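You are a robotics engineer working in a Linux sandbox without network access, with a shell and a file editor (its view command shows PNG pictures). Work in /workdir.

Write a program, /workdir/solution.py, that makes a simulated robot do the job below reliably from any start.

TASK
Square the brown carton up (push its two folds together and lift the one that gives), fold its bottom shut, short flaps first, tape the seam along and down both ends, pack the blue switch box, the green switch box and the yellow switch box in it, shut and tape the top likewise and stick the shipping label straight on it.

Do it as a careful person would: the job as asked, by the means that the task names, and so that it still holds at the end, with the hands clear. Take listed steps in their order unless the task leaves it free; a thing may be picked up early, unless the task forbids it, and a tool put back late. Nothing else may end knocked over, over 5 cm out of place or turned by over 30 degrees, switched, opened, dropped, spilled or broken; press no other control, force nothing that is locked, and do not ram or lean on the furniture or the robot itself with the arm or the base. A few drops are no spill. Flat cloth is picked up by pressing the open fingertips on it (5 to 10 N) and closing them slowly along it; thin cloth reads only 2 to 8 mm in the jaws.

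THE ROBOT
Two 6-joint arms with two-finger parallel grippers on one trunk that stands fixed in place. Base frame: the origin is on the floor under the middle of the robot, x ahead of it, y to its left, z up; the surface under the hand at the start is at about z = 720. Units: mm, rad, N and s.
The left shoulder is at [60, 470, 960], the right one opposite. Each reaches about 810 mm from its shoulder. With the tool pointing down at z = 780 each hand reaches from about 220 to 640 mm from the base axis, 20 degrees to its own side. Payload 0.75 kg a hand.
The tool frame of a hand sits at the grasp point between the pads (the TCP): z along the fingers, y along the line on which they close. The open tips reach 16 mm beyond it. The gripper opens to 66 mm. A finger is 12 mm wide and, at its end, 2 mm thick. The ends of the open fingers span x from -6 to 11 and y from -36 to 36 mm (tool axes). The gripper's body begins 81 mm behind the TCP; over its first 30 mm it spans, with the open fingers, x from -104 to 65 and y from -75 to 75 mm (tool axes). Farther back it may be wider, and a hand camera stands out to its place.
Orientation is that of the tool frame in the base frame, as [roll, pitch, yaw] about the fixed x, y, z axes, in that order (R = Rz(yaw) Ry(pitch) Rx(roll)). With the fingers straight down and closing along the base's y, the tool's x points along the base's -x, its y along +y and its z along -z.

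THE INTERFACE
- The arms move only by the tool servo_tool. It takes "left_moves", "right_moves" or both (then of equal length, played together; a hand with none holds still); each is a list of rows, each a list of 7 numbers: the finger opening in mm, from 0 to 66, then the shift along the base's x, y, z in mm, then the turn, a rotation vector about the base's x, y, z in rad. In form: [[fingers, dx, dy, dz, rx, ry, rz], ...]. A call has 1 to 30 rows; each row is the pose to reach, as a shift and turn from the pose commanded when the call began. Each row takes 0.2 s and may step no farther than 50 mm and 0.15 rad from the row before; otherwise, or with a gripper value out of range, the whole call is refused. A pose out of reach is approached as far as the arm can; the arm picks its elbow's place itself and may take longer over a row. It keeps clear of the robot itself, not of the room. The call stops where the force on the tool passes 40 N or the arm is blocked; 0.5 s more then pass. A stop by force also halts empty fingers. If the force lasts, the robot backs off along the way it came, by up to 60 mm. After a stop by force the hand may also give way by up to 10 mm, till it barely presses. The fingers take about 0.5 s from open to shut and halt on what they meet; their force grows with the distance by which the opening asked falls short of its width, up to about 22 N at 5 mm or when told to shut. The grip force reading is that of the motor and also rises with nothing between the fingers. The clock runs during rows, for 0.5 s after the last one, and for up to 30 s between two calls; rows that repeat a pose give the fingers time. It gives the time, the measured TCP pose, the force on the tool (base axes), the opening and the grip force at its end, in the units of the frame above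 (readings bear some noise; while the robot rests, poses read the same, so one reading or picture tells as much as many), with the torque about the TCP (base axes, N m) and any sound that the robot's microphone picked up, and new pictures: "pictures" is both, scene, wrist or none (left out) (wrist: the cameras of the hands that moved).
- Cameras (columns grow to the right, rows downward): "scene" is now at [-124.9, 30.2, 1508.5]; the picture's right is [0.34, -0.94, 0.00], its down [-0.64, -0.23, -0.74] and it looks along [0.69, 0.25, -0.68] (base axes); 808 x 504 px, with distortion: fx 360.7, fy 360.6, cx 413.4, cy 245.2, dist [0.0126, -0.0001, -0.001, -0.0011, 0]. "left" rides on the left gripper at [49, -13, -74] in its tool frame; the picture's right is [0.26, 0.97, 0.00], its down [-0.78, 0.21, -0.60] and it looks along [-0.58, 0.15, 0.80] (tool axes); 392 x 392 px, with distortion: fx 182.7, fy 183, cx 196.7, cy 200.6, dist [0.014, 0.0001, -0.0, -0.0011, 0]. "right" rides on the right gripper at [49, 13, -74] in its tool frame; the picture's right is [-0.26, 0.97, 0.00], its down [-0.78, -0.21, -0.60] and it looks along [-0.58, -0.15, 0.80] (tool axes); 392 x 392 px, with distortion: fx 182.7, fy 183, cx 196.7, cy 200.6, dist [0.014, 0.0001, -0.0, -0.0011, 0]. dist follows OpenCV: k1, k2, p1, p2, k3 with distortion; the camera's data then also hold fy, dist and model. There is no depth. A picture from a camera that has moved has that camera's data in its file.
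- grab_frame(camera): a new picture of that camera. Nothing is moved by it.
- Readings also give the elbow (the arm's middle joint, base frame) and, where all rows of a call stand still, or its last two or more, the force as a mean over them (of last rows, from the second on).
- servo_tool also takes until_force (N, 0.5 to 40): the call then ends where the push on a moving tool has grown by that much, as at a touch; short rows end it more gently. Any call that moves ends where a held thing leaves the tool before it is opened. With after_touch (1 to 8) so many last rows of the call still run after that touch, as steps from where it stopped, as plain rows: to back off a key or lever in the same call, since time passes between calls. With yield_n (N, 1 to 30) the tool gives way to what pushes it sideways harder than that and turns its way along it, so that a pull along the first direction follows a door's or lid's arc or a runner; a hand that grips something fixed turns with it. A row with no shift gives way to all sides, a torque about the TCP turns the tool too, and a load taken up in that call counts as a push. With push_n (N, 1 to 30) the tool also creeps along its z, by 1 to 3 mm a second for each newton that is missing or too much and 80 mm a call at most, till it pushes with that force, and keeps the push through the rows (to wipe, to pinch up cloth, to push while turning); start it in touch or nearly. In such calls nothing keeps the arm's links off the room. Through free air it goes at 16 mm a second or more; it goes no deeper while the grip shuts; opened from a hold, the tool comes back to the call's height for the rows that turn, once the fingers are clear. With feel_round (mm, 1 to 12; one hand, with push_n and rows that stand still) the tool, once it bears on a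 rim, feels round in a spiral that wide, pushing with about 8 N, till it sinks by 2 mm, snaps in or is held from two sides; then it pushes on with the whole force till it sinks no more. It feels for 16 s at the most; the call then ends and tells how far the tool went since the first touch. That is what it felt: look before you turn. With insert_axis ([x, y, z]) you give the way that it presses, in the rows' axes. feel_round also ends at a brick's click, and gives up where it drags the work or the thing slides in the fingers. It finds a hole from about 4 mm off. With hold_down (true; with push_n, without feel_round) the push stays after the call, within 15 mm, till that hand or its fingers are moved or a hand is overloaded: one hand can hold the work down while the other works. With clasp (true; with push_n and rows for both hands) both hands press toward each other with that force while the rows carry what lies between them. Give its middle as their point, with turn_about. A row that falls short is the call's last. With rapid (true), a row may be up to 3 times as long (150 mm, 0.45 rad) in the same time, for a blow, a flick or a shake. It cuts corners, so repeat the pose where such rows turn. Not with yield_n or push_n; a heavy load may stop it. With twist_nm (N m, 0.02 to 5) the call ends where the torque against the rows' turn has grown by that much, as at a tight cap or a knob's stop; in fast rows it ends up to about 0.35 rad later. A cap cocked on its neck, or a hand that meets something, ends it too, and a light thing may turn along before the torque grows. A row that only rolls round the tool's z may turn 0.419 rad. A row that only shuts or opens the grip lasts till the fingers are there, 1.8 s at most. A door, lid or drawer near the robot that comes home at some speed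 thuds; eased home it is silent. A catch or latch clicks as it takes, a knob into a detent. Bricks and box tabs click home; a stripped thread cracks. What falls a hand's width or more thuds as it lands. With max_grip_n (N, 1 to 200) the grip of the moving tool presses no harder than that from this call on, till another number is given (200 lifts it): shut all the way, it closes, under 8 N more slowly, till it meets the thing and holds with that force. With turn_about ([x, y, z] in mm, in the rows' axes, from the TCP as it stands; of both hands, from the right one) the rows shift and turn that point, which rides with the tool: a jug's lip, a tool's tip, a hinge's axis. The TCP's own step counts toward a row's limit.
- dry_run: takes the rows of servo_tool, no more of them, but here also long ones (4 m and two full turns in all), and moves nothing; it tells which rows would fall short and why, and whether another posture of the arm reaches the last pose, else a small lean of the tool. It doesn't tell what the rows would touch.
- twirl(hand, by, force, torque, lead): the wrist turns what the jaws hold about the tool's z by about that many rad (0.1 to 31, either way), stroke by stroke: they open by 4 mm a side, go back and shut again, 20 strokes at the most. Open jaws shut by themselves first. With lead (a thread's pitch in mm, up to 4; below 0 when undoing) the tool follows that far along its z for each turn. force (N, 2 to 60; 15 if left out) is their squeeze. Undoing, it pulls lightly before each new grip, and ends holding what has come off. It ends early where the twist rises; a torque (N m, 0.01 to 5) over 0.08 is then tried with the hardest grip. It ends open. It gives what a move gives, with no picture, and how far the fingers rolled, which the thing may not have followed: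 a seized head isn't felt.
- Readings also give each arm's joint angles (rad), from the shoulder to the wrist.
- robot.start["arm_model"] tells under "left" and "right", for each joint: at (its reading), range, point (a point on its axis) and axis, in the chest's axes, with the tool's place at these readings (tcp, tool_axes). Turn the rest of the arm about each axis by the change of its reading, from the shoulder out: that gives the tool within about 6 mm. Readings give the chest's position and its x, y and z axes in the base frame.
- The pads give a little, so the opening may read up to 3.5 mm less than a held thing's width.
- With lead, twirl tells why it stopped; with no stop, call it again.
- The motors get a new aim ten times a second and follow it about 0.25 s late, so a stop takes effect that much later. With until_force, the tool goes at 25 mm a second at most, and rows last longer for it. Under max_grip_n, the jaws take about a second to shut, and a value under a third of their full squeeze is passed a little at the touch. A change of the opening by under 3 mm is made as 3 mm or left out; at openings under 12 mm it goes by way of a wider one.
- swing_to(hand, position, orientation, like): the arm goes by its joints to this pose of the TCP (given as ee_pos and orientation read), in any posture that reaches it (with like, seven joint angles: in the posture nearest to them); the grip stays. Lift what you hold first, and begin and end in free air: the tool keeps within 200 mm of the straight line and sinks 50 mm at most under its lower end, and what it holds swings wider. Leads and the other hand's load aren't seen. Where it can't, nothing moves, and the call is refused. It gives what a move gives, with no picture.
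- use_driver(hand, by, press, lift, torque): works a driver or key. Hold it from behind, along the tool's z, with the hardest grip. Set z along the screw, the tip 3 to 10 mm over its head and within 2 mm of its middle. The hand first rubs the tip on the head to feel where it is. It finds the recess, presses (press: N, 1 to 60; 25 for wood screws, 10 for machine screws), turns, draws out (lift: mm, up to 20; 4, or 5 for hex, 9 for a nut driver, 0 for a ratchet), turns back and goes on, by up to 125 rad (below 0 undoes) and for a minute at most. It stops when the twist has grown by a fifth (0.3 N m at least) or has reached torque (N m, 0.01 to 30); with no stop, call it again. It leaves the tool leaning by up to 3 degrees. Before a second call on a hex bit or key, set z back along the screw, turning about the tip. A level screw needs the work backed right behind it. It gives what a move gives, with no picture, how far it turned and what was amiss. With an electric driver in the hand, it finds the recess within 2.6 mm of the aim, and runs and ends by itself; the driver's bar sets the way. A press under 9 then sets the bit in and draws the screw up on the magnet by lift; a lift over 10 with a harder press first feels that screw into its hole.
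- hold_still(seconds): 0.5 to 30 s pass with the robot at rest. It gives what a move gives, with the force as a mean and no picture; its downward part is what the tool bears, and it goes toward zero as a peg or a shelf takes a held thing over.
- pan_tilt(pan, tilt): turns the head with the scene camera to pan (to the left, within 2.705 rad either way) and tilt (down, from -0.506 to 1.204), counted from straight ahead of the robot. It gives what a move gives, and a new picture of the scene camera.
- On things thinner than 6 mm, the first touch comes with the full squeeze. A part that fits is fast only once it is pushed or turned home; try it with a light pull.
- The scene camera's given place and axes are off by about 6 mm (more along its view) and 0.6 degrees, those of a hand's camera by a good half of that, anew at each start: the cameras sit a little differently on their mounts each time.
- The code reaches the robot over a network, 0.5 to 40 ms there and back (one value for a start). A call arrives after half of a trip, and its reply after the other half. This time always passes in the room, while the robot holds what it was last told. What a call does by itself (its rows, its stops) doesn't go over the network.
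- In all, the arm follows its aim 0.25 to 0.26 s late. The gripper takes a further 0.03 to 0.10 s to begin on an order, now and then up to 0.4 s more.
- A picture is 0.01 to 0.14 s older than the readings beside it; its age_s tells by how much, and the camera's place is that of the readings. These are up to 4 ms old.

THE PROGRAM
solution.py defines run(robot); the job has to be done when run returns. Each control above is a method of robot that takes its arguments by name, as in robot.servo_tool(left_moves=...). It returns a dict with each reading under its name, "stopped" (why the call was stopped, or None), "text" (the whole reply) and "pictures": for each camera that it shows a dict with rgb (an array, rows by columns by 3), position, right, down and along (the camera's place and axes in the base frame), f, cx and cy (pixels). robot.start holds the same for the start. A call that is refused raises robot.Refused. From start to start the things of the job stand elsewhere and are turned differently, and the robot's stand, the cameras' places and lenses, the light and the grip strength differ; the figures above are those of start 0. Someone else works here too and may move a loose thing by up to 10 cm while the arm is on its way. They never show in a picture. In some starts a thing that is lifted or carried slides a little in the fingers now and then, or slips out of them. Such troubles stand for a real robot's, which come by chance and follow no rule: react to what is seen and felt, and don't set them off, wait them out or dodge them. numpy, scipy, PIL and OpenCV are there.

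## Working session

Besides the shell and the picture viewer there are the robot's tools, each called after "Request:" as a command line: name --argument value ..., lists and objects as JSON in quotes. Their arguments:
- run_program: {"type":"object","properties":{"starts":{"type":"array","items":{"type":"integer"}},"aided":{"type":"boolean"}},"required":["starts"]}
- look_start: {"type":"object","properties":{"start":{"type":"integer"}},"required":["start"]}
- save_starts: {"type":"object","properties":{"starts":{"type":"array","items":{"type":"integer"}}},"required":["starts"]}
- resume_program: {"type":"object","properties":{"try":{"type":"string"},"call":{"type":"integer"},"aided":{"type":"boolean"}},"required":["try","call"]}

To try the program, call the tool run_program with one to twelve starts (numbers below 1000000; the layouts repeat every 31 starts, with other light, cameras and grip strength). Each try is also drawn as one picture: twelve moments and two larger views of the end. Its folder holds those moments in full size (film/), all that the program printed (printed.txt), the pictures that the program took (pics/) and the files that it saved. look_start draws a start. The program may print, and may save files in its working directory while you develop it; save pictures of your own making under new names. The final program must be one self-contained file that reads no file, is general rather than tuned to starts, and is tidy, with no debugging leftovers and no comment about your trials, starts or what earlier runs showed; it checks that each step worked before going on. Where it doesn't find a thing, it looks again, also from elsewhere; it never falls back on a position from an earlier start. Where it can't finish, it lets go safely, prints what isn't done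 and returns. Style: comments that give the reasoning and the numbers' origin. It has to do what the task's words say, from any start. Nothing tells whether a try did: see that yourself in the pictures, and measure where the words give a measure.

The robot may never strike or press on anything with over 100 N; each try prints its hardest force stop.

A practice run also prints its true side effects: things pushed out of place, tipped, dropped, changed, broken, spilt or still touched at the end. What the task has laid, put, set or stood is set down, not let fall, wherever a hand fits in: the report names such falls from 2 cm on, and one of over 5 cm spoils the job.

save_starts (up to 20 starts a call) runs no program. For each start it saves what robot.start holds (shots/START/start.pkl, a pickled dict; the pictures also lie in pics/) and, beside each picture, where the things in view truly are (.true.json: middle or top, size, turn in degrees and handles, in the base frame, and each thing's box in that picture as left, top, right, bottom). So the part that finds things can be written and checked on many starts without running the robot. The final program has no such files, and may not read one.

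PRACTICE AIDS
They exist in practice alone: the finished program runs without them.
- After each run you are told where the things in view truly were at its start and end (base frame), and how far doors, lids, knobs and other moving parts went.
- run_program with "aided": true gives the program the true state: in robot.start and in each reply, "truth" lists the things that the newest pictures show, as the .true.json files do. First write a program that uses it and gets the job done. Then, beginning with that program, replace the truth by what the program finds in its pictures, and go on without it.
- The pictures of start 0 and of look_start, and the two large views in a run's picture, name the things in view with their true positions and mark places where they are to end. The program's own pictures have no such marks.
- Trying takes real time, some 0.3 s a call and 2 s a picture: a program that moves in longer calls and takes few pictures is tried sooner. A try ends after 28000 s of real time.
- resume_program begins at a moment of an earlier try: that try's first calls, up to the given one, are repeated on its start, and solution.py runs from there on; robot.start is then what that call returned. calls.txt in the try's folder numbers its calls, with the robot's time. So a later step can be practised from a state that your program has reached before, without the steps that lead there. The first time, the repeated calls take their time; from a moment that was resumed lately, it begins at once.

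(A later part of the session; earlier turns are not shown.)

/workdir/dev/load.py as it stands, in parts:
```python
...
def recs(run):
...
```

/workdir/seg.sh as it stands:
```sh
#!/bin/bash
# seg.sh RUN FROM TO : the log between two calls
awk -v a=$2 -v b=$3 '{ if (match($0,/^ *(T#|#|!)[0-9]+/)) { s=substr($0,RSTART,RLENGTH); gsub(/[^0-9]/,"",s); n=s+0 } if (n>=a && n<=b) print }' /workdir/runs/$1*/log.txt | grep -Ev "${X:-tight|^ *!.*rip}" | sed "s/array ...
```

```bash
cd /workdir; ./seg.sh 093_start93 430 450 | head -30; echo; ./seg.sh 093_start103 256 290 | head -50
```

```text
#431 take_gun.begin R 444 -505 856 e 3 -2 0 a0 F -1 -0 1 w50 | 
 T#432 91 b ? ? ? ? t 90 90 90 90 @ 402 -189 772 
 T#433 91 b ? ? ? ? t 90 90 90 90 @ 402 -189 772 
 gun place [ 507.3 -469.8 7.6] [1.0, 1.0]
#434 epeat.take_gun R 440 -505 786 e 1 1 0 a0 F 0 0 2 w50 | 
 T#435 91 b ? ? ? ? t 90 90 90 90 @ 402 -189 772 
 gun place [ 507.4 -470. 7.8] [1.0, 1.0]
#436 epeat.take_gun R 439 -507 736 e 0 -1 -0 a0 F 0 -0 1 w50 | 
#437 epeat.take_gun R 439 -507 735 e 0 -1 -1 a0 F 1 -1 4 w22 | 
#438 e_gun.back_off R 441 -507 939 e 1 -1 3 a1 F 0 -0 -7 w22 | 
 T#439 91 b ? ? ? ? t 90 90 90 90 @ ? 
 gun [ 0.5 -1.5 8.1 -0.5] 59
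 !440 heard: thud
 !440 stopped in row 19 (right hand): the held thing left the tool; the commanded pose is now the measured one
 TROUBLE the right hand has lost what it held
#441 ithdraw.let_go R 497 -540 1030 e 1 -0 1 a0 F 1 -0 -2 w14 | 
#442 epeat.withdraw R 484 -541 1037 e 2 0 6 a1 F 2 -1 -1 w14 | 
#443 epeat.withdraw R 469 -543 1041 e 2 0 7 a1 F 2 -1 0 w14 | 
#444 epeat.withdraw R 450 -545 1044 e 2 1 6 a1 F 4 -0 -1 w14 | 
 T#447 91 b ? ? ? ? t 84 90 84 ? @ ? 
 TROUBLE the tape gun's place is out of reach
 TROUBLE the tape gun's place is out of reach
 TROUBLE the tape gun's place is out of reach
 TROUBLE the tape gun's place is out of reach
 TROUBLE the tape gun's place is out of reach
 TROUBLE the tape gun's place is out of reach
 TROUBLE the tape gun's place is out of reach
 TROUBLE the tape gun's place is out of reach
 TROUBLE the tape gun's place is out of reach
 TROUBLE the tape gun's place is out of reach

 T#256 91 b 90 90 90 90 t 1 0 1 ? @ 421 -204 851 y-67 t90 
 shut? [ 416.8 -208.3 -66.9] 0.84 0.724536658732859
== STEP 4 taping the bottom call 256
#258 take_gun.begin R 388 -505 854 e 0 3 -2 a0 F 0 -0 1 w50 | 
 T#259 91 b 90 90 90 90 t 1 0 ? 0 @ ? y-67 t90 
 T#260 91 b 90 90 90 90 t 1 0 ? 0 @ ? y-67 t90 
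 gun place [ 456.6 -474.8 7.2] [1.0, 1.0]
#261 epeat.take_gun R 388 -509 785 e 0 1 -1 a0 F 1 0 2 w50 | 
 T#262 91 b 90 90 90 90 t 1 0 ? 0 @ ? y-67 t90 
 gun place [ 456.7 -476. 7.4] [0.99, 1.0]
#263 epeat.take_gun R 387 -510 735 e -1 1 -1 a0 F 1 -0 1 w50 | 
#264 epeat.take_gun R 387 -510 735 e -1 1 -1 a0 F 1 -0 2 w22 | 
#265 e_gun.back_off R 390 -513 937 e 2 -1 1 a0 F 1 1 -6 w22 | 
 T#266 91 b 90 90 90 90 t 1 0 ? ? @ ? y-67 t90 
 gun [ 0.2 1.8 1.2 -0.4] 36
 !267 heard: thud
 !267 stopped in row 5 (right hand): the held thing left the tool; the commanded pose is now the measured one
 TROUBLE the right hand has lost what it held
#268 ithdraw.let_go R 460 -569 935 e 1 -1 1 a0 F 0 -0 -0 w14 | 
#269 epeat.withdraw R 462 -570 985 e 3 -2 7 a1 F 1 -0 -2 w14 | 
#270 epeat.withdraw R 461 -569 1029 e 2 -1 6 a1 F 1 -1 -2 w14 | 
#271 epeat.withdraw R 461 -570 1089 e 2 -1 5 a1 F -1 -1 -3 w14 | 
 T#274 91 b 84 90 84 ? t 1 0 ? ? @ ? y-67 t90 
#276 take_gun.begin R 497 -581 854 e 3 -1 -2 a0 F -3 2 1 w50 | 
 T#277 91 b 83 89 83 ? t 1 0 ? ? @ ? y-67 t90 
 T#278 91 b 83 89 83 ? t 1 0 ? ? @ ? y-67 t90 
 gun place [ 531.6 -515.3 42.5] [0.99, 1.0]
#279 epeat.take_gun R 496 -581 785 e 0 3 -1 a0 F 0 -0 2 w50 | 
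 T#280 91 b 82 89 82 ? t 1 0 ? ? @ ? y-67 t90 
 gun place [ 532.3 -515.7 42.7] [0.98, 1.0]
#281 epeat.take_gun R 494 -581 733 e -3 3 -3 a1 F -2 1 2 w50 | 
#282 epeat.take_gun R 496 -582 733 e -1 2 -3 a0 F -3 1 2 w22 | 
#283 e_gun.back_off R 497 -585 939 e 0 -1 3 a0 F 1 -1 -6 w22 | 
 T#284 91 b 82 89 82 ? t 1 0 ? ? @ ? y-67 t90 
 gun [-1.2 1.2 2.1 -0.3] 52
 T#287 91 b 81 89 81 ? t 1 0 ? ? @ ? y-67 t90 
 gun [-2.3 1.4 1.2 -0. ] 57
 T#288 91 b 81 89 81 ? t 1 0 ? ? @ 421 -204 851 y-67 t90 
 refit [ 417.4 -208.6 -67.3] 0.7613168724279835
#289 _pass.run_tape R 546 -492 884 e -2 -1 1 a1 F 2 -1 -8 w22 | 
#290 run_tape.roll L 391 -150 919 e 1 -3 10 a2 F -0 -1 5 w66 | R 544 -484 884 e -0 0 1 a1 F 2 -4 -8 w22 | 
```

```bash
cd /workdir; ls runs/093_start93/c4[3-5]* runs/093_start103/c2[67]*; cd dev; python3 - <<'E'
from load import *
for run,a,b in (('093_start93',430,460),('093_start103',258,285),('093_start104',150,160),('093_start104',190,233)):
    for n,r in recs(run).items():
        if a<=n<=b:
            for t in r.get('truth') or []:
                if t['name']=='red tape gun': print(run,n,r['where'],t['centre'],t['yaw'],t['tilt'],t['foot_top_z'])
E
```

```text
runs/093_start103/c260_scene.png
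runs/093_start103/c262_right.png
runs/093_start103/c266_right.png
runs/093_start103/c274_scene.png
runs/093_start103/c277_right.png
runs/093_start103/c278_scene.png
runs/093_start93/c432_right.png
runs/093_start93/c433_scene.png
runs/093_start93/c435_right.png
runs/093_start93/c439_right.png
runs/093_start93/c447_scene.png
runs/093_start93/c455_scene.png
093_start93 430 begin.travel [465.0, -488.0, 749.0] 7.0 0 [720.0, 778.0]
093_start93 431 take_gun.begin [465.0, -488.0, 749.0] 7.0 0 [720.0, 778.0]
093_start93 432 repeat.take_gun [465.0, -488.0, 749.0] 7.0 0 [720.0, 778.0]
093_start93 433 repeat.take_gun [465.0, -488.0, 749.0] 7.0 0 [720.0, 778.0]
093_start93 434 repeat.take_gun [465.0, -488.0, 749.0] 7.0 0 [720.0, 778.0]
093_start93 435 repeat.take_gun [465.0, -488.0, 749.0] 7.0 0 [720.0, 778.0]
093_start93 436 repeat.take_gun [465.0, -488.0, 749.0] 7.0 0 [720.0, 778.0]
093_start93 437 repeat.take_gun [465.0, -488.0, 749.0] 7.0 0 [720.0, 778.0]
093_start93 438 take_gun.back_off [467.0, -490.0, 948.0] 8.0 7 [901.0, 994.0]
093_start93 439 ready_gun.gun_in_hand [467.0, -490.0, 948.0] 8.0 7 [901.0, 995.0]
093_start93 440 begin.travel [648.0, -629.0, 749.0] 99.0 0 [720.0, 778.0]
093_start93 441 withdraw.let_go [648.0, -629.0, 749.0] 99.0 0 [720.0, 778.0]
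093_start93 442 repeat.withdraw [648.0, -629.0, 749.0] 99.0 0 [720.0, 778.0]
093_start93 443 repeat.withdraw [648.0, -629.0, 749.0] 99.0 0 [720.0, 778.0]
093_start93 444 repeat.withdraw [648.0, -629.0, 749.0] 99.0 0 [720.0, 778.0]
093_start93 445 withdraw.resync [648.0, -629.0, 749.0] 99.0 0 [720.0, 778.0]
093_start103 258 take_gun.begin [427.0, -484.0, 749.0] 8.0 0 [720.0, 778.0]
093_start103 259 repeat.take_gun [427.0, -484.0, 749.0] 8.0 0 [720.0, 778.0]
093_start103 260 repeat.take_gun [427.0, -484.0, 749.0] 8.0 0 [720.0, 778.0]
093_start103 261 repeat.take_gun [427.0, -484.0, 749.0] 8.0 0 [720.0, 778.0]
093_start103 262 repeat.take_gun [427.0, -484.0, 749.0] 8.0 0 [720.0, 778.0]
093_start103 263 repeat.take_gun [427.0, -484.0, 749.0] 8.0 0 [720.0, 778.0]
093_start103 264 repeat.take_gun [427.0, -484.0, 749.0] 8.0 0 [720.0, 778.0]
093_start103 265 take_gun.back_off [429.0, -485.0, 951.0] 7.0 1 [920.0, 982.0]
093_start103 266 ready_gun.gun_in_hand [429.0, -485.0, 951.0] 7.0 1 [921.0, 982.0]
093_start103 267 begin.travel [516.0, -541.0, 749.0] 43.0 0 [720.0, 778.0]
093_start103 268 withdraw.let_go [516.0, -541.0, 749.0] 43.0 0 [720.0, 778.0]
093_start103 269 repeat.withdraw [516.0, -541.0, 749.0] 43.0 0 [720.0, 778.0]
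093_start103 270 repeat.withdraw [516.0, -541.0, 749.0] 43.0 0 [720.0, 778.0]
093_start103 271 repeat.withdraw [516.0, -541.0, 749.0] 43.0 0 [720.0, 778.0]
093_start103 272 withdraw.resync [516.0, -541.0, 749.0] 43.0 0 [720.0, 778.0]
093_start103 273 park.travel [516.0, -541.0, 749.0] 43.0 0 [720.0, 778.0]
093_start103 274 take_gun.search [516.0, -541.0, 749.0] 43.0 0 [720.0, 778.0]
093_start103 275 begin.travel [516.0, -541.0, 749.0] 43.0 0 [720.0, 778.0]
093_start103 276 take_gun.begin [516.0, -541.0, 749.0] 43.0 0 [720.0, 778.0]
093_start103 277 repeat.take_gun [516.0, -541.0, 749.0] 43.0 0 [720.0, 778.0]
093_start103 278 repeat.take_gun [516.0, -541.0, 749.0] 43.0 0 [720.0, 778.0]
093_start103 279 repeat.take_gun [516.0, -541.0, 749.0] 43.0 0 [720.0, 778.0]
093_start103 280 repeat.take_gun [516.0, -541.0, 749.0] 43.0 0 [720.0, 778.0]
093_start103 281 repeat.take_gun [516.0, -541.0, 749.0] 43.0 0 [720.0, 778.0]
093_start103 282 repeat.take_gun [515.0, -540.0, 749.0] 43.0 0 [720.0, 778.0]
093_start103 283 take_gun.back_off [517.0, -542.0, 954.0] 42.0 1 [924.0, 985.0]
093_start103 284 ready_gun.gun_in_hand [517.0, -542.0, 955.0] 42.0 1 [924.0, 986.0]
093_start103 285 begin.travel [543.0, -492.0, 1088.0] 113.0 91 [945.0, 1230.0]
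093_start104 150 begin.travel [588.0, -497.0, 749.0] 14.0 0 [720.0, 778.0]
093_start104 151 take_gun.begin [588.0, -497.0, 749.0] 14.0 0 [720.0, 778.0]
093_start104 152 repeat.take_gun [588.0, -497.0, 749.0] 14.0 0 [720.0, 778.0]
093_start104 153 repeat.take_gun [588.0, -497.0, 749.0] 14.0 0 [720.0, 778.0]
093_start104 154 repeat.take_gun [588.0, -497.0, 749.0] 14.0 0 [720.0, 778.0]
093_start104 155 repeat.take_gun [588.0, -497.0, 749.0] 14.0 0 [720.0, 778.0]
093_start104 156 repeat.take_gun [588.0, -497.0, 749.0] 14.0 0 [720.0, 778.0]
093_start104 157 repeat.take_gun [588.0, -496.0, 749.0] 13.0 0 [720.0, 778.0]
093_start104 158 take_gun.back_off [587.0, -497.0, 928.0] 14.0 38 [810.0, 1045.0]
093_start104 159 ready_gun.gun_in_hand [587.0, -497.0, 928.0] 14.0 38 [810.0, 1045.0]
093_start104 160 begin.travel [441.0, -628.0, 896.0] 160.0 45 [767.0, 1026.0]
093_start104 190 roll.gun_in_hand [307.0, 13.0, 956.0] -68.0 90 [854.0, 1057.0]
093_start104 191 run_tape.roll [306.0, 14.0, 931.0] -67.0 90 [831.0, 1032.0]
093_start104 192 roll.gun_in_hand [306.0, 14.0, 931.0] -67.0 90 [831.0, 1032.0]
093_start104 193 one_pass.run_tape [303.0, 19.0, 1112.0] -66.0 91 [965.0, 1260.0]
093_start104 194 run_tape.back_off [303.0, 19.0, 1113.0] -66.0 90 [965.0, 1260.0]
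093_start104 195 park.travel [303.0, 19.0, 1114.0] -66.0 91 [967.0, 1262.0]
093_start104 196 park.travel [303.0, 19.0, 1115.0] -66.0 91 [967.0, 1263.0]
093_start104 197 travel.resync [303.0, 19.0, 1116.0] -66.0 91 [968.0, 1264.0]
093_start104 198 put_gun_back.gun_in_hand [303.0, 19.0, 1116.0] -66.0 91 [968.0, 1264.0]
093_start104 199 begin.travel [494.0, -69.0, 1120.0] 148.0 67 [1003.0, 1236.0]
093_start104 200 begin.travel [479.0, -487.0, 1068.0] 18.0 53 [928.0, 1208.0]
093_start104 201 begin.travel [578.0, -498.0, 915.0] 18.0 53 [774.0, 1056.0]
093_start104 202 put_gun_back.gun_in_hand [578.0, -498.0, 915.0] 18.0 53 [774.0, 1056.0]
093_start104 203 repeat.withdraw [578.0, -499.0, 958.0] 18.0 53 [818.0, 1099.0]
093_start104 204 repeat.withdraw [578.0, -499.0, 992.0] 18.0 53 [851.0, 1133.0]
093_start104 205 repeat.withdraw [580.0, -498.0, 1049.0] 17.0 52 [909.0, 1189.0]
093_start104 206 withdraw.resync [579.0, -498.0, 1045.0] 18.0 53 [904.0, 1185.0]
093_start104 207 put_gun_back.gun_in_hand [579.0, -498.0, 1045.0] 18.0 53 [904.0, 1185.0]
093_start104 208 begin.travel [584.0, -500.0, 921.0] 13.0 52 [780.0, 1061.0]
093_start104 209 put_gun_back.gun_in_hand [584.0, -500.0, 921.0] 13.0 52 [780.0, 1061.0]
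093_start104 210 repeat.withdraw [583.0, -499.0, 957.0] 13.0 53 [817.0, 1098.0]
093_start104 211 repeat.withdraw [584.0, -499.0, 994.0] 13.0 53 [853.0, 1134.0]
093_start104 212 repeat.withdraw [585.0, -499.0, 1054.0] 12.0 51 [914.0, 1193.0]
093_start104 213 withdraw.resync [584.0, -499.0, 1049.0] 13.0 52 [909.0, 1189.0]
093_start104 214 put_gun_back.gun_in_hand [584.0, -499.0, 1049.0] 13.0 52 [909.0, 1189.0]
093_start104 215 begin.travel [579.0, -498.0, 913.0] 14.0 54 [772.0, 1055.0]
093_start104 216 put_gun_back.gun_in_hand [579.0, -498.0, 914.0] 14.0 54 [772.0, 1055.0]
093_start104 217 repeat.withdraw [583.0, -498.0, 958.0] 13.0 53 [818.0, 1098.0]
093_start104 218 repeat.withdraw [583.0, -499.0, 994.0] 13.0 53 [853.0, 1134.0]
093_start104 219 repeat.withdraw [586.0, -499.0, 1055.0] 12.0 51 [915.0, 1194.0]
093_start104 220 withdraw.resync [583.0, -499.0, 1046.0] 13.0 53 [906.0, 1187.0]
093_start104 221 put_gun_back.gun_in_hand [583.0, -499.0, 1046.0] 13.0 53 [906.0, 1187.0]
093_start104 222 begin.travel [576.0, -497.0, 911.0] 14.0 54 [769.0, 1052.0]
093_start104 223 put_gun_back.gun_in_hand [576.0, -497.0, 911.0] 14.0 54 [769.0, 1052.0]
093_start104 224 repeat.withdraw [584.0, -499.0, 958.0] 13.0 53 [818.0, 1099.0]
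093_start104 225 repeat.withdraw [583.0, -499.0, 995.0] 13.0 53 [854.0, 1135.0]
093_start104 226 repeat.withdraw [586.0, -499.0, 1053.0] 12.0 51 [914.0, 1192.0]
093_start104 227 withdraw.resync [584.0, -499.0, 1049.0] 13.0 52 [909.0, 1189.0]
093_start104 228 withdraw.resync [584.0, -499.0, 1049.0] 13.0 52 [909.0, 1189.0]
093_start104 229 put_gun_back.gun_in_hand [584.0, -499.0, 1049.0] 13.0 52 [909.0, 1189.0]
093_start104 230 begin.travel [577.0, -498.0, 910.0] 14.0 54 [769.0, 1052.0]
093_start104 231 put_gun_back.gun_in_hand [577.0, -498.0, 910.0] 14.0 54 [769.0, 1052.0]
093_start104 232 park.travel [266.0, -569.0, 1040.0] 159.0 64 [889.0, 1191.0]
093_start104 233  [266.0, -569.0, 1040.0] 159.0 64 [889.0, 1191.0]
```

```bash
cd /workdir/dev; python3 - <<'E'
from load import *
R=recs('093_start103')
for n in (265,266,267,268,269,271,272,273,275,283,289,290): r=R[n]['reading']; print(n,R[n]['what'],r['time_s'],r['left_ee_pos'],r['left_ft_force'],r['right_ee_pos'])
print(R[267]['text'][:600])
R=recs('093_start95')
for n in (50,51,52,53,54,262,263,264,265): r=R[n]['reading']; print(n,R[n]['what'],r['time_s'],r['left_ee_pos'],r['right_ee_pos'],[(t['centre'],t['yaw'],t['tilt']) for t in R[n].get('truth') or [] if t['name'].startswith('blue')])
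E
cd ..; ./seg.sh 093_start103 385 416 | head -40
```

```text
265 servo_tool 555.6 [398.4, -133.2, 918.2] [0.8, -0.8, 21.8] [393.0, -504.8, 956.3]
266 grab_frame 555.6 [398.4, -133.2, 918.2] [0.8, -0.8, 21.8] [393.0, -504.8, 956.3]
267 servo_tool 558.3 [399.2, -134.3, 921.5] [0.1, -0.9, 4.9] [455.0, -563.8, 949.7]
268 servo_tool 559.2 [399.1, -134.9, 922.5] [2.3, -1.6, 4.0] [455.6, -564.7, 951.1]
269 servo_tool 560.4 [399.2, -135.0, 922.8] [1.7, -1.8, 5.0] [458.1, -563.5, 1001.1]
271 servo_tool 562.8 [399.3, -134.8, 923.5] [1.7, -2.2, 5.2] [457.3, -560.3, 1106.0]
272 swing_to 563.6 [399.3, -134.8, 923.6] [1.8, -2.8, 4.2] [457.0, -559.7, 1106.0]
273 servo_tool 568.0 [399.3, -134.6, 924.6] [1.6, -0.5, 4.3] [311.0, -547.4, 1085.8]
275 servo_tool 572.8 [399.2, -134.7, 925.0] [1.4, -2.0, 4.4] [499.9, -579.2, 874.0]
283 servo_tool 581.3 [399.1, -134.8, 926.3] [0.3, -1.0, 4.3] [501.4, -582.0, 958.4]
289 servo_tool 590.6 [399.0, -134.7, 927.0] [-0.1, -1.2, 5.0] [539.4, -528.4, 893.4]
290 servo_tool 591.4 [399.1, -134.7, 927.0] [-0.1, -0.9, 4.6] [537.8, -519.9, 892.5]
time_s: 558.3
left_ee_pos: [399.2, -134.3, 921.5]
left_orientation: [3.054, 1.079, 1.408]
left_ft_force: [0.1, -0.9, 4.9]
left_ft_torque: [-0.04, -0.05, 0.05]
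left_grip_width: 65.8
left_gripper_force: 0.1
left_joint angles: [0.885, 0.871, 0.0, 1.011, -1.967, -0.709, 1.614]
left_elbow: [229.9, 263.0, 1106.9]
right_ee_pos: [455.0, -563.8, 949.7]
right_orientation: [2.897, -0.291, 0.34]
right_ft_force: [-1.2, 0.9, -1.9]
right_ft_torque: [-0.03, -0.09, 0.06]
right_grip_width: 0.0
right_gripper_force: 25.7
right_joint angles: [-0.201, 0.002, 0.0, 1.997, -0.093, 0.771, 2.69]
right_elbow: [119.0, -48
50 servo_tool 78.8 [308.5, 562.1, 1080.8] [398.2, 23.0, 761.9] [([403.0, 20.0, 743.0], 11.0, 0)]
51 servo_tool 80.2 [308.6, 562.1, 1080.8] [398.6, 22.9, 761.6] [([403.0, 21.0, 743.0], 11.0, 0)]
52 servo_tool 81.9 [308.7, 562.1, 1080.8] [398.6, 25.3, 859.4] [([401.0, 26.0, 743.0], 10.0, 0)]
53 servo_tool 82.8 [308.7, 562.1, 1080.8] [398.9, 25.6, 861.2] [([401.0, 26.0, 743.0], 10.0, 0)]
54 servo_tool 84.0 [308.7, 562.1, 1080.8] [395.3, 28.1, 911.5] [([401.0, 26.0, 743.0], 10.0, 0)]
262 servo_tool 493.8 [307.6, 561.6, 1080.6] [450.2, 21.2, 758.0] [([417.0, 21.0, 746.0], 0.0, 90)]
263 servo_tool 495.3 [307.6, 561.6, 1080.6] [454.0, 21.4, 861.7] [([426.0, 22.0, 746.0], 0.0, 90)]
264 servo_tool 496.2 [307.6, 561.6, 1080.6] [455.4, 23.0, 866.3] [([426.0, 22.0, 746.0], 0.0, 90)]
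265 servo_tool 497.5 [307.6, 561.6, 1080.6] [443.1, 24.1, 910.1] [([426.0, 22.0, 746.0], 0.0, 90)]
 T#385 90 b 90 90 90 90 t 0 0 ? ? @ ? y-70 t90 
 gun [ 1.6 0.1 -0.4 0.8] 48
 (-125.5, -7, -74) [-123.9 1.9 -13.5] [-7.1 2.3 -6.7] [rrr]
#386 run_tape.roll L 452 -101 911 e 4 1 1 a1 F 0 -0 21 w0 | R 338 69 977 e 4 -3 1 a2 F -1 10 -7 w22 | 
 T#387 90 b 90 90 90 90 t 0 0 ? ? @ ? y-70 t90 
 gun [ 1.5 0. -0.3 1.4] 49
 (-125.5, -7, -74) [-123.4 1.6 -12.4] [-9.5 2.5 -6.9] [rrr]
#388 run_tape.roll L 452 -101 910 e 4 1 1 a1 F 1 0 22 w0 | R 335 71 950 e 2 -2 -5 a2 F -3 1 -2 w22 | 
 T#389 90 b 90 90 90 90 t 0 0 ? ? @ ? y-70 t90 
 gun [ 1.8 0.3 -0.7 1.8] 47
 (-125.5, -22, -76) [-123.5 -2.2 -33.4] [-1.7 -2.1 -2. ] [rrrr]
#390 run_tape.roll L 452 -101 910 e 4 1 1 a1 F -0 -0 21 w0 | R 333 73 927 e 0 -1 -5 a1 F -2 4 -3 w22 | 
 T#391 90 b 90 90 90 90 t 0 0 ? ? @ ? y-70 t90 
 gun [ 2. 1.2 -0.6 1.4] 47
 (-125.5, -46.0, -76) [-123.1 -0.1 -51.8] [-4.8 -0.7 -2.9] [rrrrr]
 !392 heard: snap
#392 _pass.run_tape L 449 -103 910 e 1 -1 1 a1 F 3 -2 22 w0 | R 331 75 1127 e -0 -1 4 a1 F -1 1 -7 w22 | 
#393 _tape.back_off L 450 -101 951 e 2 1 2 a0 F 3 -3 -1 w0 | 
GAVE UP the left arm finds no clear way
#394 e_off.withdraw R 332 75 1147 e 1 -1 3 a2 F 1 2 -7 w22 | 
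#395 e_off.withdraw R 332 74 1168 e 0 -1 3 a2 F -0 2 -6 w22 | 
#396 e_off.withdraw R 332 74 1196 e 0 -2 3 a2 F -1 2 -6 w22 | 
#398 ithdraw.let_go L 449 -101 958 e 2 1 9 a0 F -0 1 -1 w14 | 
#399 e_off.withdraw L 454 -78 971 e -0 0 -1 a0 F 6 -7 -1 w14 | 
#400 e_off.withdraw L 461 -54 994 e 1 1 -2 a0 F 7 -6 0 w14 | 
#401 e_off.withdraw L 470 -23 1027 e 1 -0 -0 a0 F 7 -4 0 w14 | 
 T#403 90 b 90 90 90 90 t 0 0 ? ? @ ? y-70 t90 
 gun [1.4 1.7 0. 1.2] 50
 T#408 90 b 90 90 90 90 t 0 0 ? ? @ ? y-70 t90 
 gun [4.8 2.4 2.5 4.2] 42
#409 s.put_gun_back R 391 -511 752 e 1 -0 -0 a0 F -0 1 1 w22 | 
#410 s.put_gun_back R 389 -512 739 e 2 -1 1 a1 F 0 -0 2 w22 | 
#411 un_back.let_go R 385 -513 737 e -2 -1 -1 a0 F 0 0 0 w50 | 
#412 _back.back_off R 389 -513 835 e 2 -2 -2 a0 F 0 -0 -2 w50 | 
 T#413 90 b 90 90 90 90 t 0 0 ? 0 @ ? y-70 t90 
 T#416 b 90 ? 90 90 t ? ? ? 0 @ ? y-70 t90 
 blue 416 [321.0, 126.0, 743.0] 36.0 0
 blue door switch 357 [577.0, -909.0, 738.0] -90.0 0
 green 416 [454.0, 155.0, 743.0] -8.0 0
 label feeder 414 [634.0, 178.0, 757.0] -112.0 0
```

```bash
cd /workdir && wc -l src/*.py && cat src/a_geom.py src/b_arm.py
```

```text
   145 src/a_geom.py
   207 src/b_arm.py
   207 src/c_vision.py
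   113 src/d_things.py
   179 src/e_find.py
   102 src/f_travel.py
   109 src/g_survey.py
   146 src/h_job.py
   125 src/i_square.py
   119 src/j_shut.py
   238 src/k_tape.py
    57 src/l_turn.py
   213 src/m_pack.py
   104 src/n_label.py
   147 src/o_room.py
   152 src/p_run.py
  2363 total
import contextlib
import heapq
import itertools

import cv2
import numpy as np
from scipy.optimize import least_squares
from scipy.spatial.transform import Rotation

cv2.setNumThreads(1)

# ----------------------------------------------------------------------------------------------
# Geometry.  Millimetres, radians and newtons in the base frame; a pose is (point, rotation).
# ----------------------------------------------------------------------------------------------
X, Y, Z = np.eye(3)
DEG = np.pi / 180
BENCH = 720.0                      # height of the bench top


def vec(*values):
    return np.array(values, float)


def norm(v):
    return float(np.linalg.norm(v))


def unit(v):
    return np.asarray(v, float) / norm(v)


def wrap(angle, period=2 * np.pi):
    return (angle + period / 2) % period - period / 2


def rot_x(a):
    c, s = np.cos(a), np.sin(a)
    return np.array([[1, 0, 0], [0, c, -s], [0, s, c]])


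def rot_y(a):
    c, s = np.cos(a), np.sin(a)
    return np.array([[c, 0, s], [0, 1, 0], [-s, 0, c]])


def rot_z(a):
    c, s = np.cos(a), np.sin(a)
    return np.array([[c, -s, 0], [s, c, 0], [0, 0, 1]])


def from_rotvec(v):
    return cv2.Rodrigues(np.asarray(v, float))[0]


def to_rotvec(R):
    return Rotation.from_matrix(R).as_rotvec()


def from_rpy(rpy):
    return rot_z(rpy[2]) @ rot_y(rpy[1]) @ rot_x(rpy[0])


def heading(v):
    return float(np.arctan2(v[1], v[0]))


def level(angle):
    """The level unit vector with this heading."""
    return vec(np.cos(angle), np.sin(angle), 0)


def compose(a, b):
    return a[0] + a[1] @ b[0], a[1] @ b[1]


def invert(a):
    return -a[1].T @ a[0], a[1].T


# ----------------------------------------------------------------------------------------------
# The arms.  Link lengths and joint ranges are those of robot.start["arm_model"].
# ----------------------------------------------------------------------------------------------
SIDE = {"left": 1, "right": -1}
UPPER_ARM, FOREARM, HAND = vec(59.55, 0, 300), 300.0, 199.7
JOINT_LOW = vec(-3.054, -1.815, 0.035, -3.054, -1.833, -3.054)
JOINT_HIGH = vec(3.054, 1.222, 3.107, 3.054, 2.199, 3.054)
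TOOL_IN_LINK = np.array([[0, 0, 1.0], [0, 1, 0], [-1, 0, 0]])
TIP = vec(2.5, 0, 16)              # middle of the shut fingers' ends, tool frame


def aim(azimuth, dip, roll=0.0):
    """Tool rotation, from degrees: the fingers point to azimuth and dip below the level; without
    roll they close level and the hand's camera hangs underneath."""
    return rot_z(azimuth * DEG) @ rot_y(dip * DEG) @ rot_x(roll * DEG) @ TOOL_IN_LINK


def shoulder(side):
    return vec(60, 470 * SIDE[side], 960)


def chain(side, q):
    """TCP, tool rotation, and a point on and the direction of each joint's axis."""
    s, base = -SIDE[side], shoulder(side)
    waist = rot_z(s * q[0])
    upper = waist @ rot_y(q[1])
    fore = upper @ rot_y(q[2] - np.pi / 2)
    rolled = fore @ rot_x(s * q[3])
    hand = rolled @ rot_y(q[4])
    elbow = base + upper @ UPPER_ARM
    wrist = elbow + fore[:, 0] * FOREARM
    points = np.array([base, base, elbow, wrist, wrist, wrist])
    axes = np.array([s * Z, waist[:, 1], waist[:, 1], s * fore[:, 0], rolled[:, 1], s * hand[:, 0]])
    return wrist + hand[:, 0] * HAND, hand @ rot_x(s * q[5]) @ TOOL_IN_LINK, points, axes


def forward(side, q):
    return chain(side, q)[:2]


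def inverse(side, p, R, near=None):
    """Elbow-up joint angles for a pose, in the wrist posture nearest to `near`; None out of reach."""
    s, upper = -SIDE[side], norm(UPPER_ARM)
    w = p - R[:, 2] * HAND - shoulder(side)
    d = norm(w)
    if not 30 < d < upper + FOREARM - 0.01:
        return None
    kink = np.arctan2(UPPER_ARM[0], UPPER_ARM[2])
    lift = np.arctan2(np.hypot(w[0], w[1]), w[2]) - kink \
        - np.arccos((upper ** 2 + d ** 2 - FOREARM ** 2) / (2 * upper * d))
    bend = np.pi + kink - np.arccos((upper ** 2 + FOREARM ** 2 - d ** 2) / (2 * upper * FOREARM))
    M = (rot_z(heading(w)) @ rot_y(lift + bend - np.pi / 2)).T @ R @ TOOL_IN_LINK.T
    twist, roll = s * np.arctan2(M[1, 0], -M[2, 0]), s * np.arctan2(M[0, 1], M[0, 2])
    pitch = np.arccos(np.clip(M[0, 0], -1, 1))
    q = vec(s * heading(w), lift, bend, twist, pitch, roll)
    return q if near is None else min(q, flipped(q), key=lambda c: np.abs(c - near).sum())


def flipped(q):
    """The other wrist posture for the same pose."""
    return vec(*q[:3], wrap(q[3] + np.pi), -q[4], wrap(q[5] + np.pi))


def joint_room(q):
    """How far the joints are from their nearest end; below 0 if the pose cannot be taken."""
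    return -1.0 if q is None else float(np.minimum(q - JOINT_LOW, JOINT_HIGH - q).min())
# The joints are springs with dry friction.  Both were measured from commanded against read
# angles in free air; the link masses (kg) are those that explain the sag.
GIVE = vec(11.5, 5.0, 4.2, 11.0, 6.0, 85.0) * 1e-3     # rad for each N m
STICK = vec(1.5, 3.5, 7.0, 3.5, 3.5, 3.0) * 1e-3       # rad by which a moving joint trails
STICK_PER_NM = vec(0, 2.9, 0, 0, 0, 0) * 1e-3
OPEN = 66.0


class Failed(Exception):
    """A step did not work and cannot be put right."""


class Jammed(Failed):
    """A hand met something that it should not have, or lost what it held."""


class Arm:
    """One arm, in true coordinates: the readings' errors are constant joint offsets, which the
    survey finds, and sag and friction are added to each command beforehand."""

    def __init__(self, rig, side):
        self.rig, self.side = rig, side
        self.offset = np.zeros(6)          # true joint angles less those read
        self.mount = np.zeros(6)           # true camera place less the given one, tool frame
        self.goal = self.read()            # true joint angles last aimed at
        self.sent = forward(side, self.goal)   # the pose that the controller holds
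        self.sense = np.zeros(6)           # which way each joint last moved, -1 to 1
        self.opening = OPEN
        self.unload()

    def unload(self):
        self.point = TIP                   # where the tool pushes, tool frame
        self.load = None                   # (kg, centre in the tool frame) of a held thing
        self.held = ()                     # balls round that thing, tool frame

    def read(self):
        return np.delete(np.array(self.rig.reading[self.side + "_joint angles"], float), 2)

    @property
    def pose(self):
        return forward(self.side, self.read() + self.offset)

    @property
    def target(self):
        return forward(self.side, self.goal)

    @property
    def tip(self):
        p, R = self.pose
        return p + R @ TIP

    @property
    def force(self):
        return np.array(self.rig.reading[self.side + "_ft_force"], float)

    @property
    def width(self):
        return float(self.rig.reading[self.side + "_grip_width"])

    def command(self, q, sense, push):
        """The pose to ask for so that the joints come to q and the tool pushes with `push`."""
        p, R, points, axes = chain(self.side, q)
        weights = [(0.25, 0.3 * points[1] + 0.7 * points[2], 2), (0.33, 0.4 * points[2] + 0.6 * points[3], 3),
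                   (0.48, points[3] + R @ vec(-10, 0, 90), 6)]
        if self.load:
            weights.append((self.load[0], p + R @ self.load[1], 6))
        torque = np.zeros(6)
        for kg, centre, joints in weights:
            torque[:joints] += (np.cross(centre - points, -9.81 * kg * Z) * axes).sum(1)[:joints] / 1000
        pushing = (np.cross(p + R @ self.point - points, push) * axes).sum(1) / 1000
        lead = (STICK + STICK_PER_NM * np.abs(torque)) * sense + GIVE * (pushing - torque)
        return forward(self.side, np.clip(q - self.offset + lead, JOINT_LOW + 0.003, JOINT_HIGH - 0.003))

    def solve(self, p, R, near=None):
        q = inverse(self.side, np.asarray(p, float), R, self.goal if near is None else near)
        if q is None or joint_room(q - self.offset) < 0:
            raise Failed(f"the {self.side} hand cannot reach {np.round(p)}")
        return q

    def plan(self, poses):
        """Joint angles for the first pose, in the wrist posture from which all of them can be
        followed with the most room to spare, and that room."""
        first = inverse(self.side, *poses[0][:2])
        if first is None:
            return None, -1.0
        options = []
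        for start in (first, flipped(first)):
            q, room = start, joint_room(start - self.offset)
            for (p, R, *_), (p2, R2, *_) in zip(poses, poses[1:]):
                turn = to_rotvec(R2 @ R.T)
                count = 1 + int(max(norm(p2 - p) / 15, norm(turn) / 0.06))
                for k in np.arange(1, count + 1) / count:
                    q, before = inverse(self.side, p + (p2 - p) * k, from_rotvec(turn * k) @ R, q), q
                    if q is None:
                        return None, -1.0
                    room = min(room, joint_room(q - self.offset), 0.9 - np.abs(q - before).max())
            options.append((min(room, 0.25) - 0.002 * np.abs(start - self.goal).sum(), start, room))
        return max(options, key=lambda option: option[0])[1:]


class Rig:
    """The robot: both arms, played together, and the cameras."""

    def __init__(self, robot):
        self.robot, self.reading = robot, robot.start
        self.left, self.right = Arm(self, "left"), Arm(self, "right")
        self.arms = (self.left, self.right)
        self.head = np.zeros(6)            # true place of the scene camera less the given one
        self.sounds = []                   # all that the microphone has picked up

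    def call(self, name, **arguments):
        reply = getattr(self.robot, name)(**arguments)
        if "left_joint angles" in reply:
            self.reading = reply
        self.sounds += (reply.get("heard") or "").replace(",", " ").split()
        return reply

    def play(self, rows, push=None, rest=0, **options):
        """Play rows of (joint angles, opening), as many for each arm.  False if the robot stopped."""
        plans = {}
        for arm, steps in rows.items():
            force = np.zeros(3) if push is None else np.asarray(push.get(arm, np.zeros(3)), float)
            q_before, sense, plans[arm] = arm.goal, arm.sense, []
            for q, opening in list(steps) + [steps[-1]] * rest:
                sense = np.clip(sense + (q - q_before) / 0.002, -1, 1)
                plans[arm].append((q, opening, sense, arm.command(q, sense, force)))
                q_before = q
        plans = self._within_step_limits(plans)
        count = len(next(iter(plans.values())))
        for first in range(0, count, 30):
            moves = {arm.side + "_moves": [
                [float(opening), *map(float, p - arm.sent[0]), *map(float, to_rotvec(R @ arm.sent[1].T))]
                for _, opening, _, (p, R) in plan[first:first + 30]] for arm, plan in plans.items()}
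            stopped = self.call("servo_tool", **moves, **options)["stopped"]
            for arm, plan in plans.items():
                arm.goal, arm.opening, arm.sense, arm.sent = plan[first:first + 30][-1]
                if stopped:
                    arm.goal, arm.sent = arm.read() + arm.offset, forward(arm.side, arm.read())
                    arm.sense = np.zeros(6)
            for arm in self.arms:
                if arm.load and arm.width < 8:
                    arm.unload()
                    raise Jammed(f"the {arm.side} hand has lost what it held")
            if stopped:
                return False
        return True

    @staticmethod
    def _within_step_limits(plans):
        """Split any row that the added corrections made longer than servo_tool allows."""
        result = {arm: [] for arm in plans}
        before = {arm: arm.sent for arm in plans}
        for row in zip(*plans.values()):
            steps = {arm: (entry[3][0] - before[arm][0], to_rotvec(entry[3][1] @ before[arm][1].T))
                     for arm, entry in zip(plans, row)}
            parts = 1 + int(max(max(norm(d) / 48, norm(v) / 0.14) for d, v in steps.values()))
            for arm, entry in zip(plans, row):
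                (p, R), (d, v) = before[arm], steps[arm]
                result[arm] += [(*entry[:3], (p + d * k / parts, from_rotvec(v * k / parts) @ R))
                                for k in range(1, parts + 1)]
                before[arm] = entry[3]
        return result

    def move(self, paths, speed=150.0, **options):
        """Straight lines through poses, or (point, rotation, opening), as many for each arm."""
        rows = {arm: [] for arm in paths}
        now = {arm: (*arm.target, arm.opening, arm.goal) for arm in paths}
        for stage in zip(*paths.values()):
            legs = {arm: (np.asarray(to[0], float) - now[arm][0], to_rotvec(to[1] @ now[arm][1].T))
                    for arm, to in zip(paths, stage)}
            # A row lasts 0.2 s; a turn counts as the way of a point 250 mm from its axis.
            count = max(1, *(int(np.ceil(max(norm(d), 250 * norm(v)) / (0.2 * speed) - 0.01))
                             for d, v in legs.values()))
            for arm, to in zip(paths, stage):
                (p, R, opening, q), (d, v) = now[arm], legs[arm]
                opening = to[2] if len(to) > 2 else opening
                for k in range(1, count + 1):
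                    q = arm.solve(p + d * k / count, from_rotvec(v * k / count) @ R, q)
                    rows[arm].append((q, opening))
                now[arm] = (p + d, to[1], opening, q)
        return self.play(rows, **options)

    def swing(self, goals, **options):
        """Go by the joints to these angles: the way for large changes of posture."""
        count = 1
        for arm, q in goals.items():
            way = [forward(arm.side, arm.goal + (q - arm.goal) * k / 8) for k in range(9)]
            count = max(count, *(int(np.ceil(8 * max(norm(b[0] - a[0]) / 42, norm(to_rotvec(b[1] @ a[1].T)) / 0.13)))
                                 for a, b in zip(way, way[1:])), int(np.abs(q - arm.goal).max() / 0.15))
        return self.play({arm: [(arm.goal + (q - arm.goal) * k / count, arm.opening) for k in range(1, count + 1)]
                          for arm, q in goals.items()}, **options)

    def grip(self, arm, opening, **options):
        return self.play({arm: [(arm.goal, opening)]}, **options)

    def resync(self, arm):
        """servo_tool's rows count from a pose that it does not tell; swing_to sets that pose."""
        p, R = arm.command(arm.goal, arm.sense, np.zeros(3))
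        self.call("swing_to", hand=arm.side, position=[float(v) for v in p],
                  orientation=[float(v) for v in Rotation.from_matrix(R).as_euler("xyz")],
                  like=[float(v) for v in np.insert(arm.goal - arm.offset, 2, 0)])
        arm.sent = (p, R)

    def look(self, name="scene"):
        """A new picture, with its camera where it truly is."""
        picture = self.call("grab_frame", camera=name)["pictures"][name]
        return Camera(picture, self, name)
```

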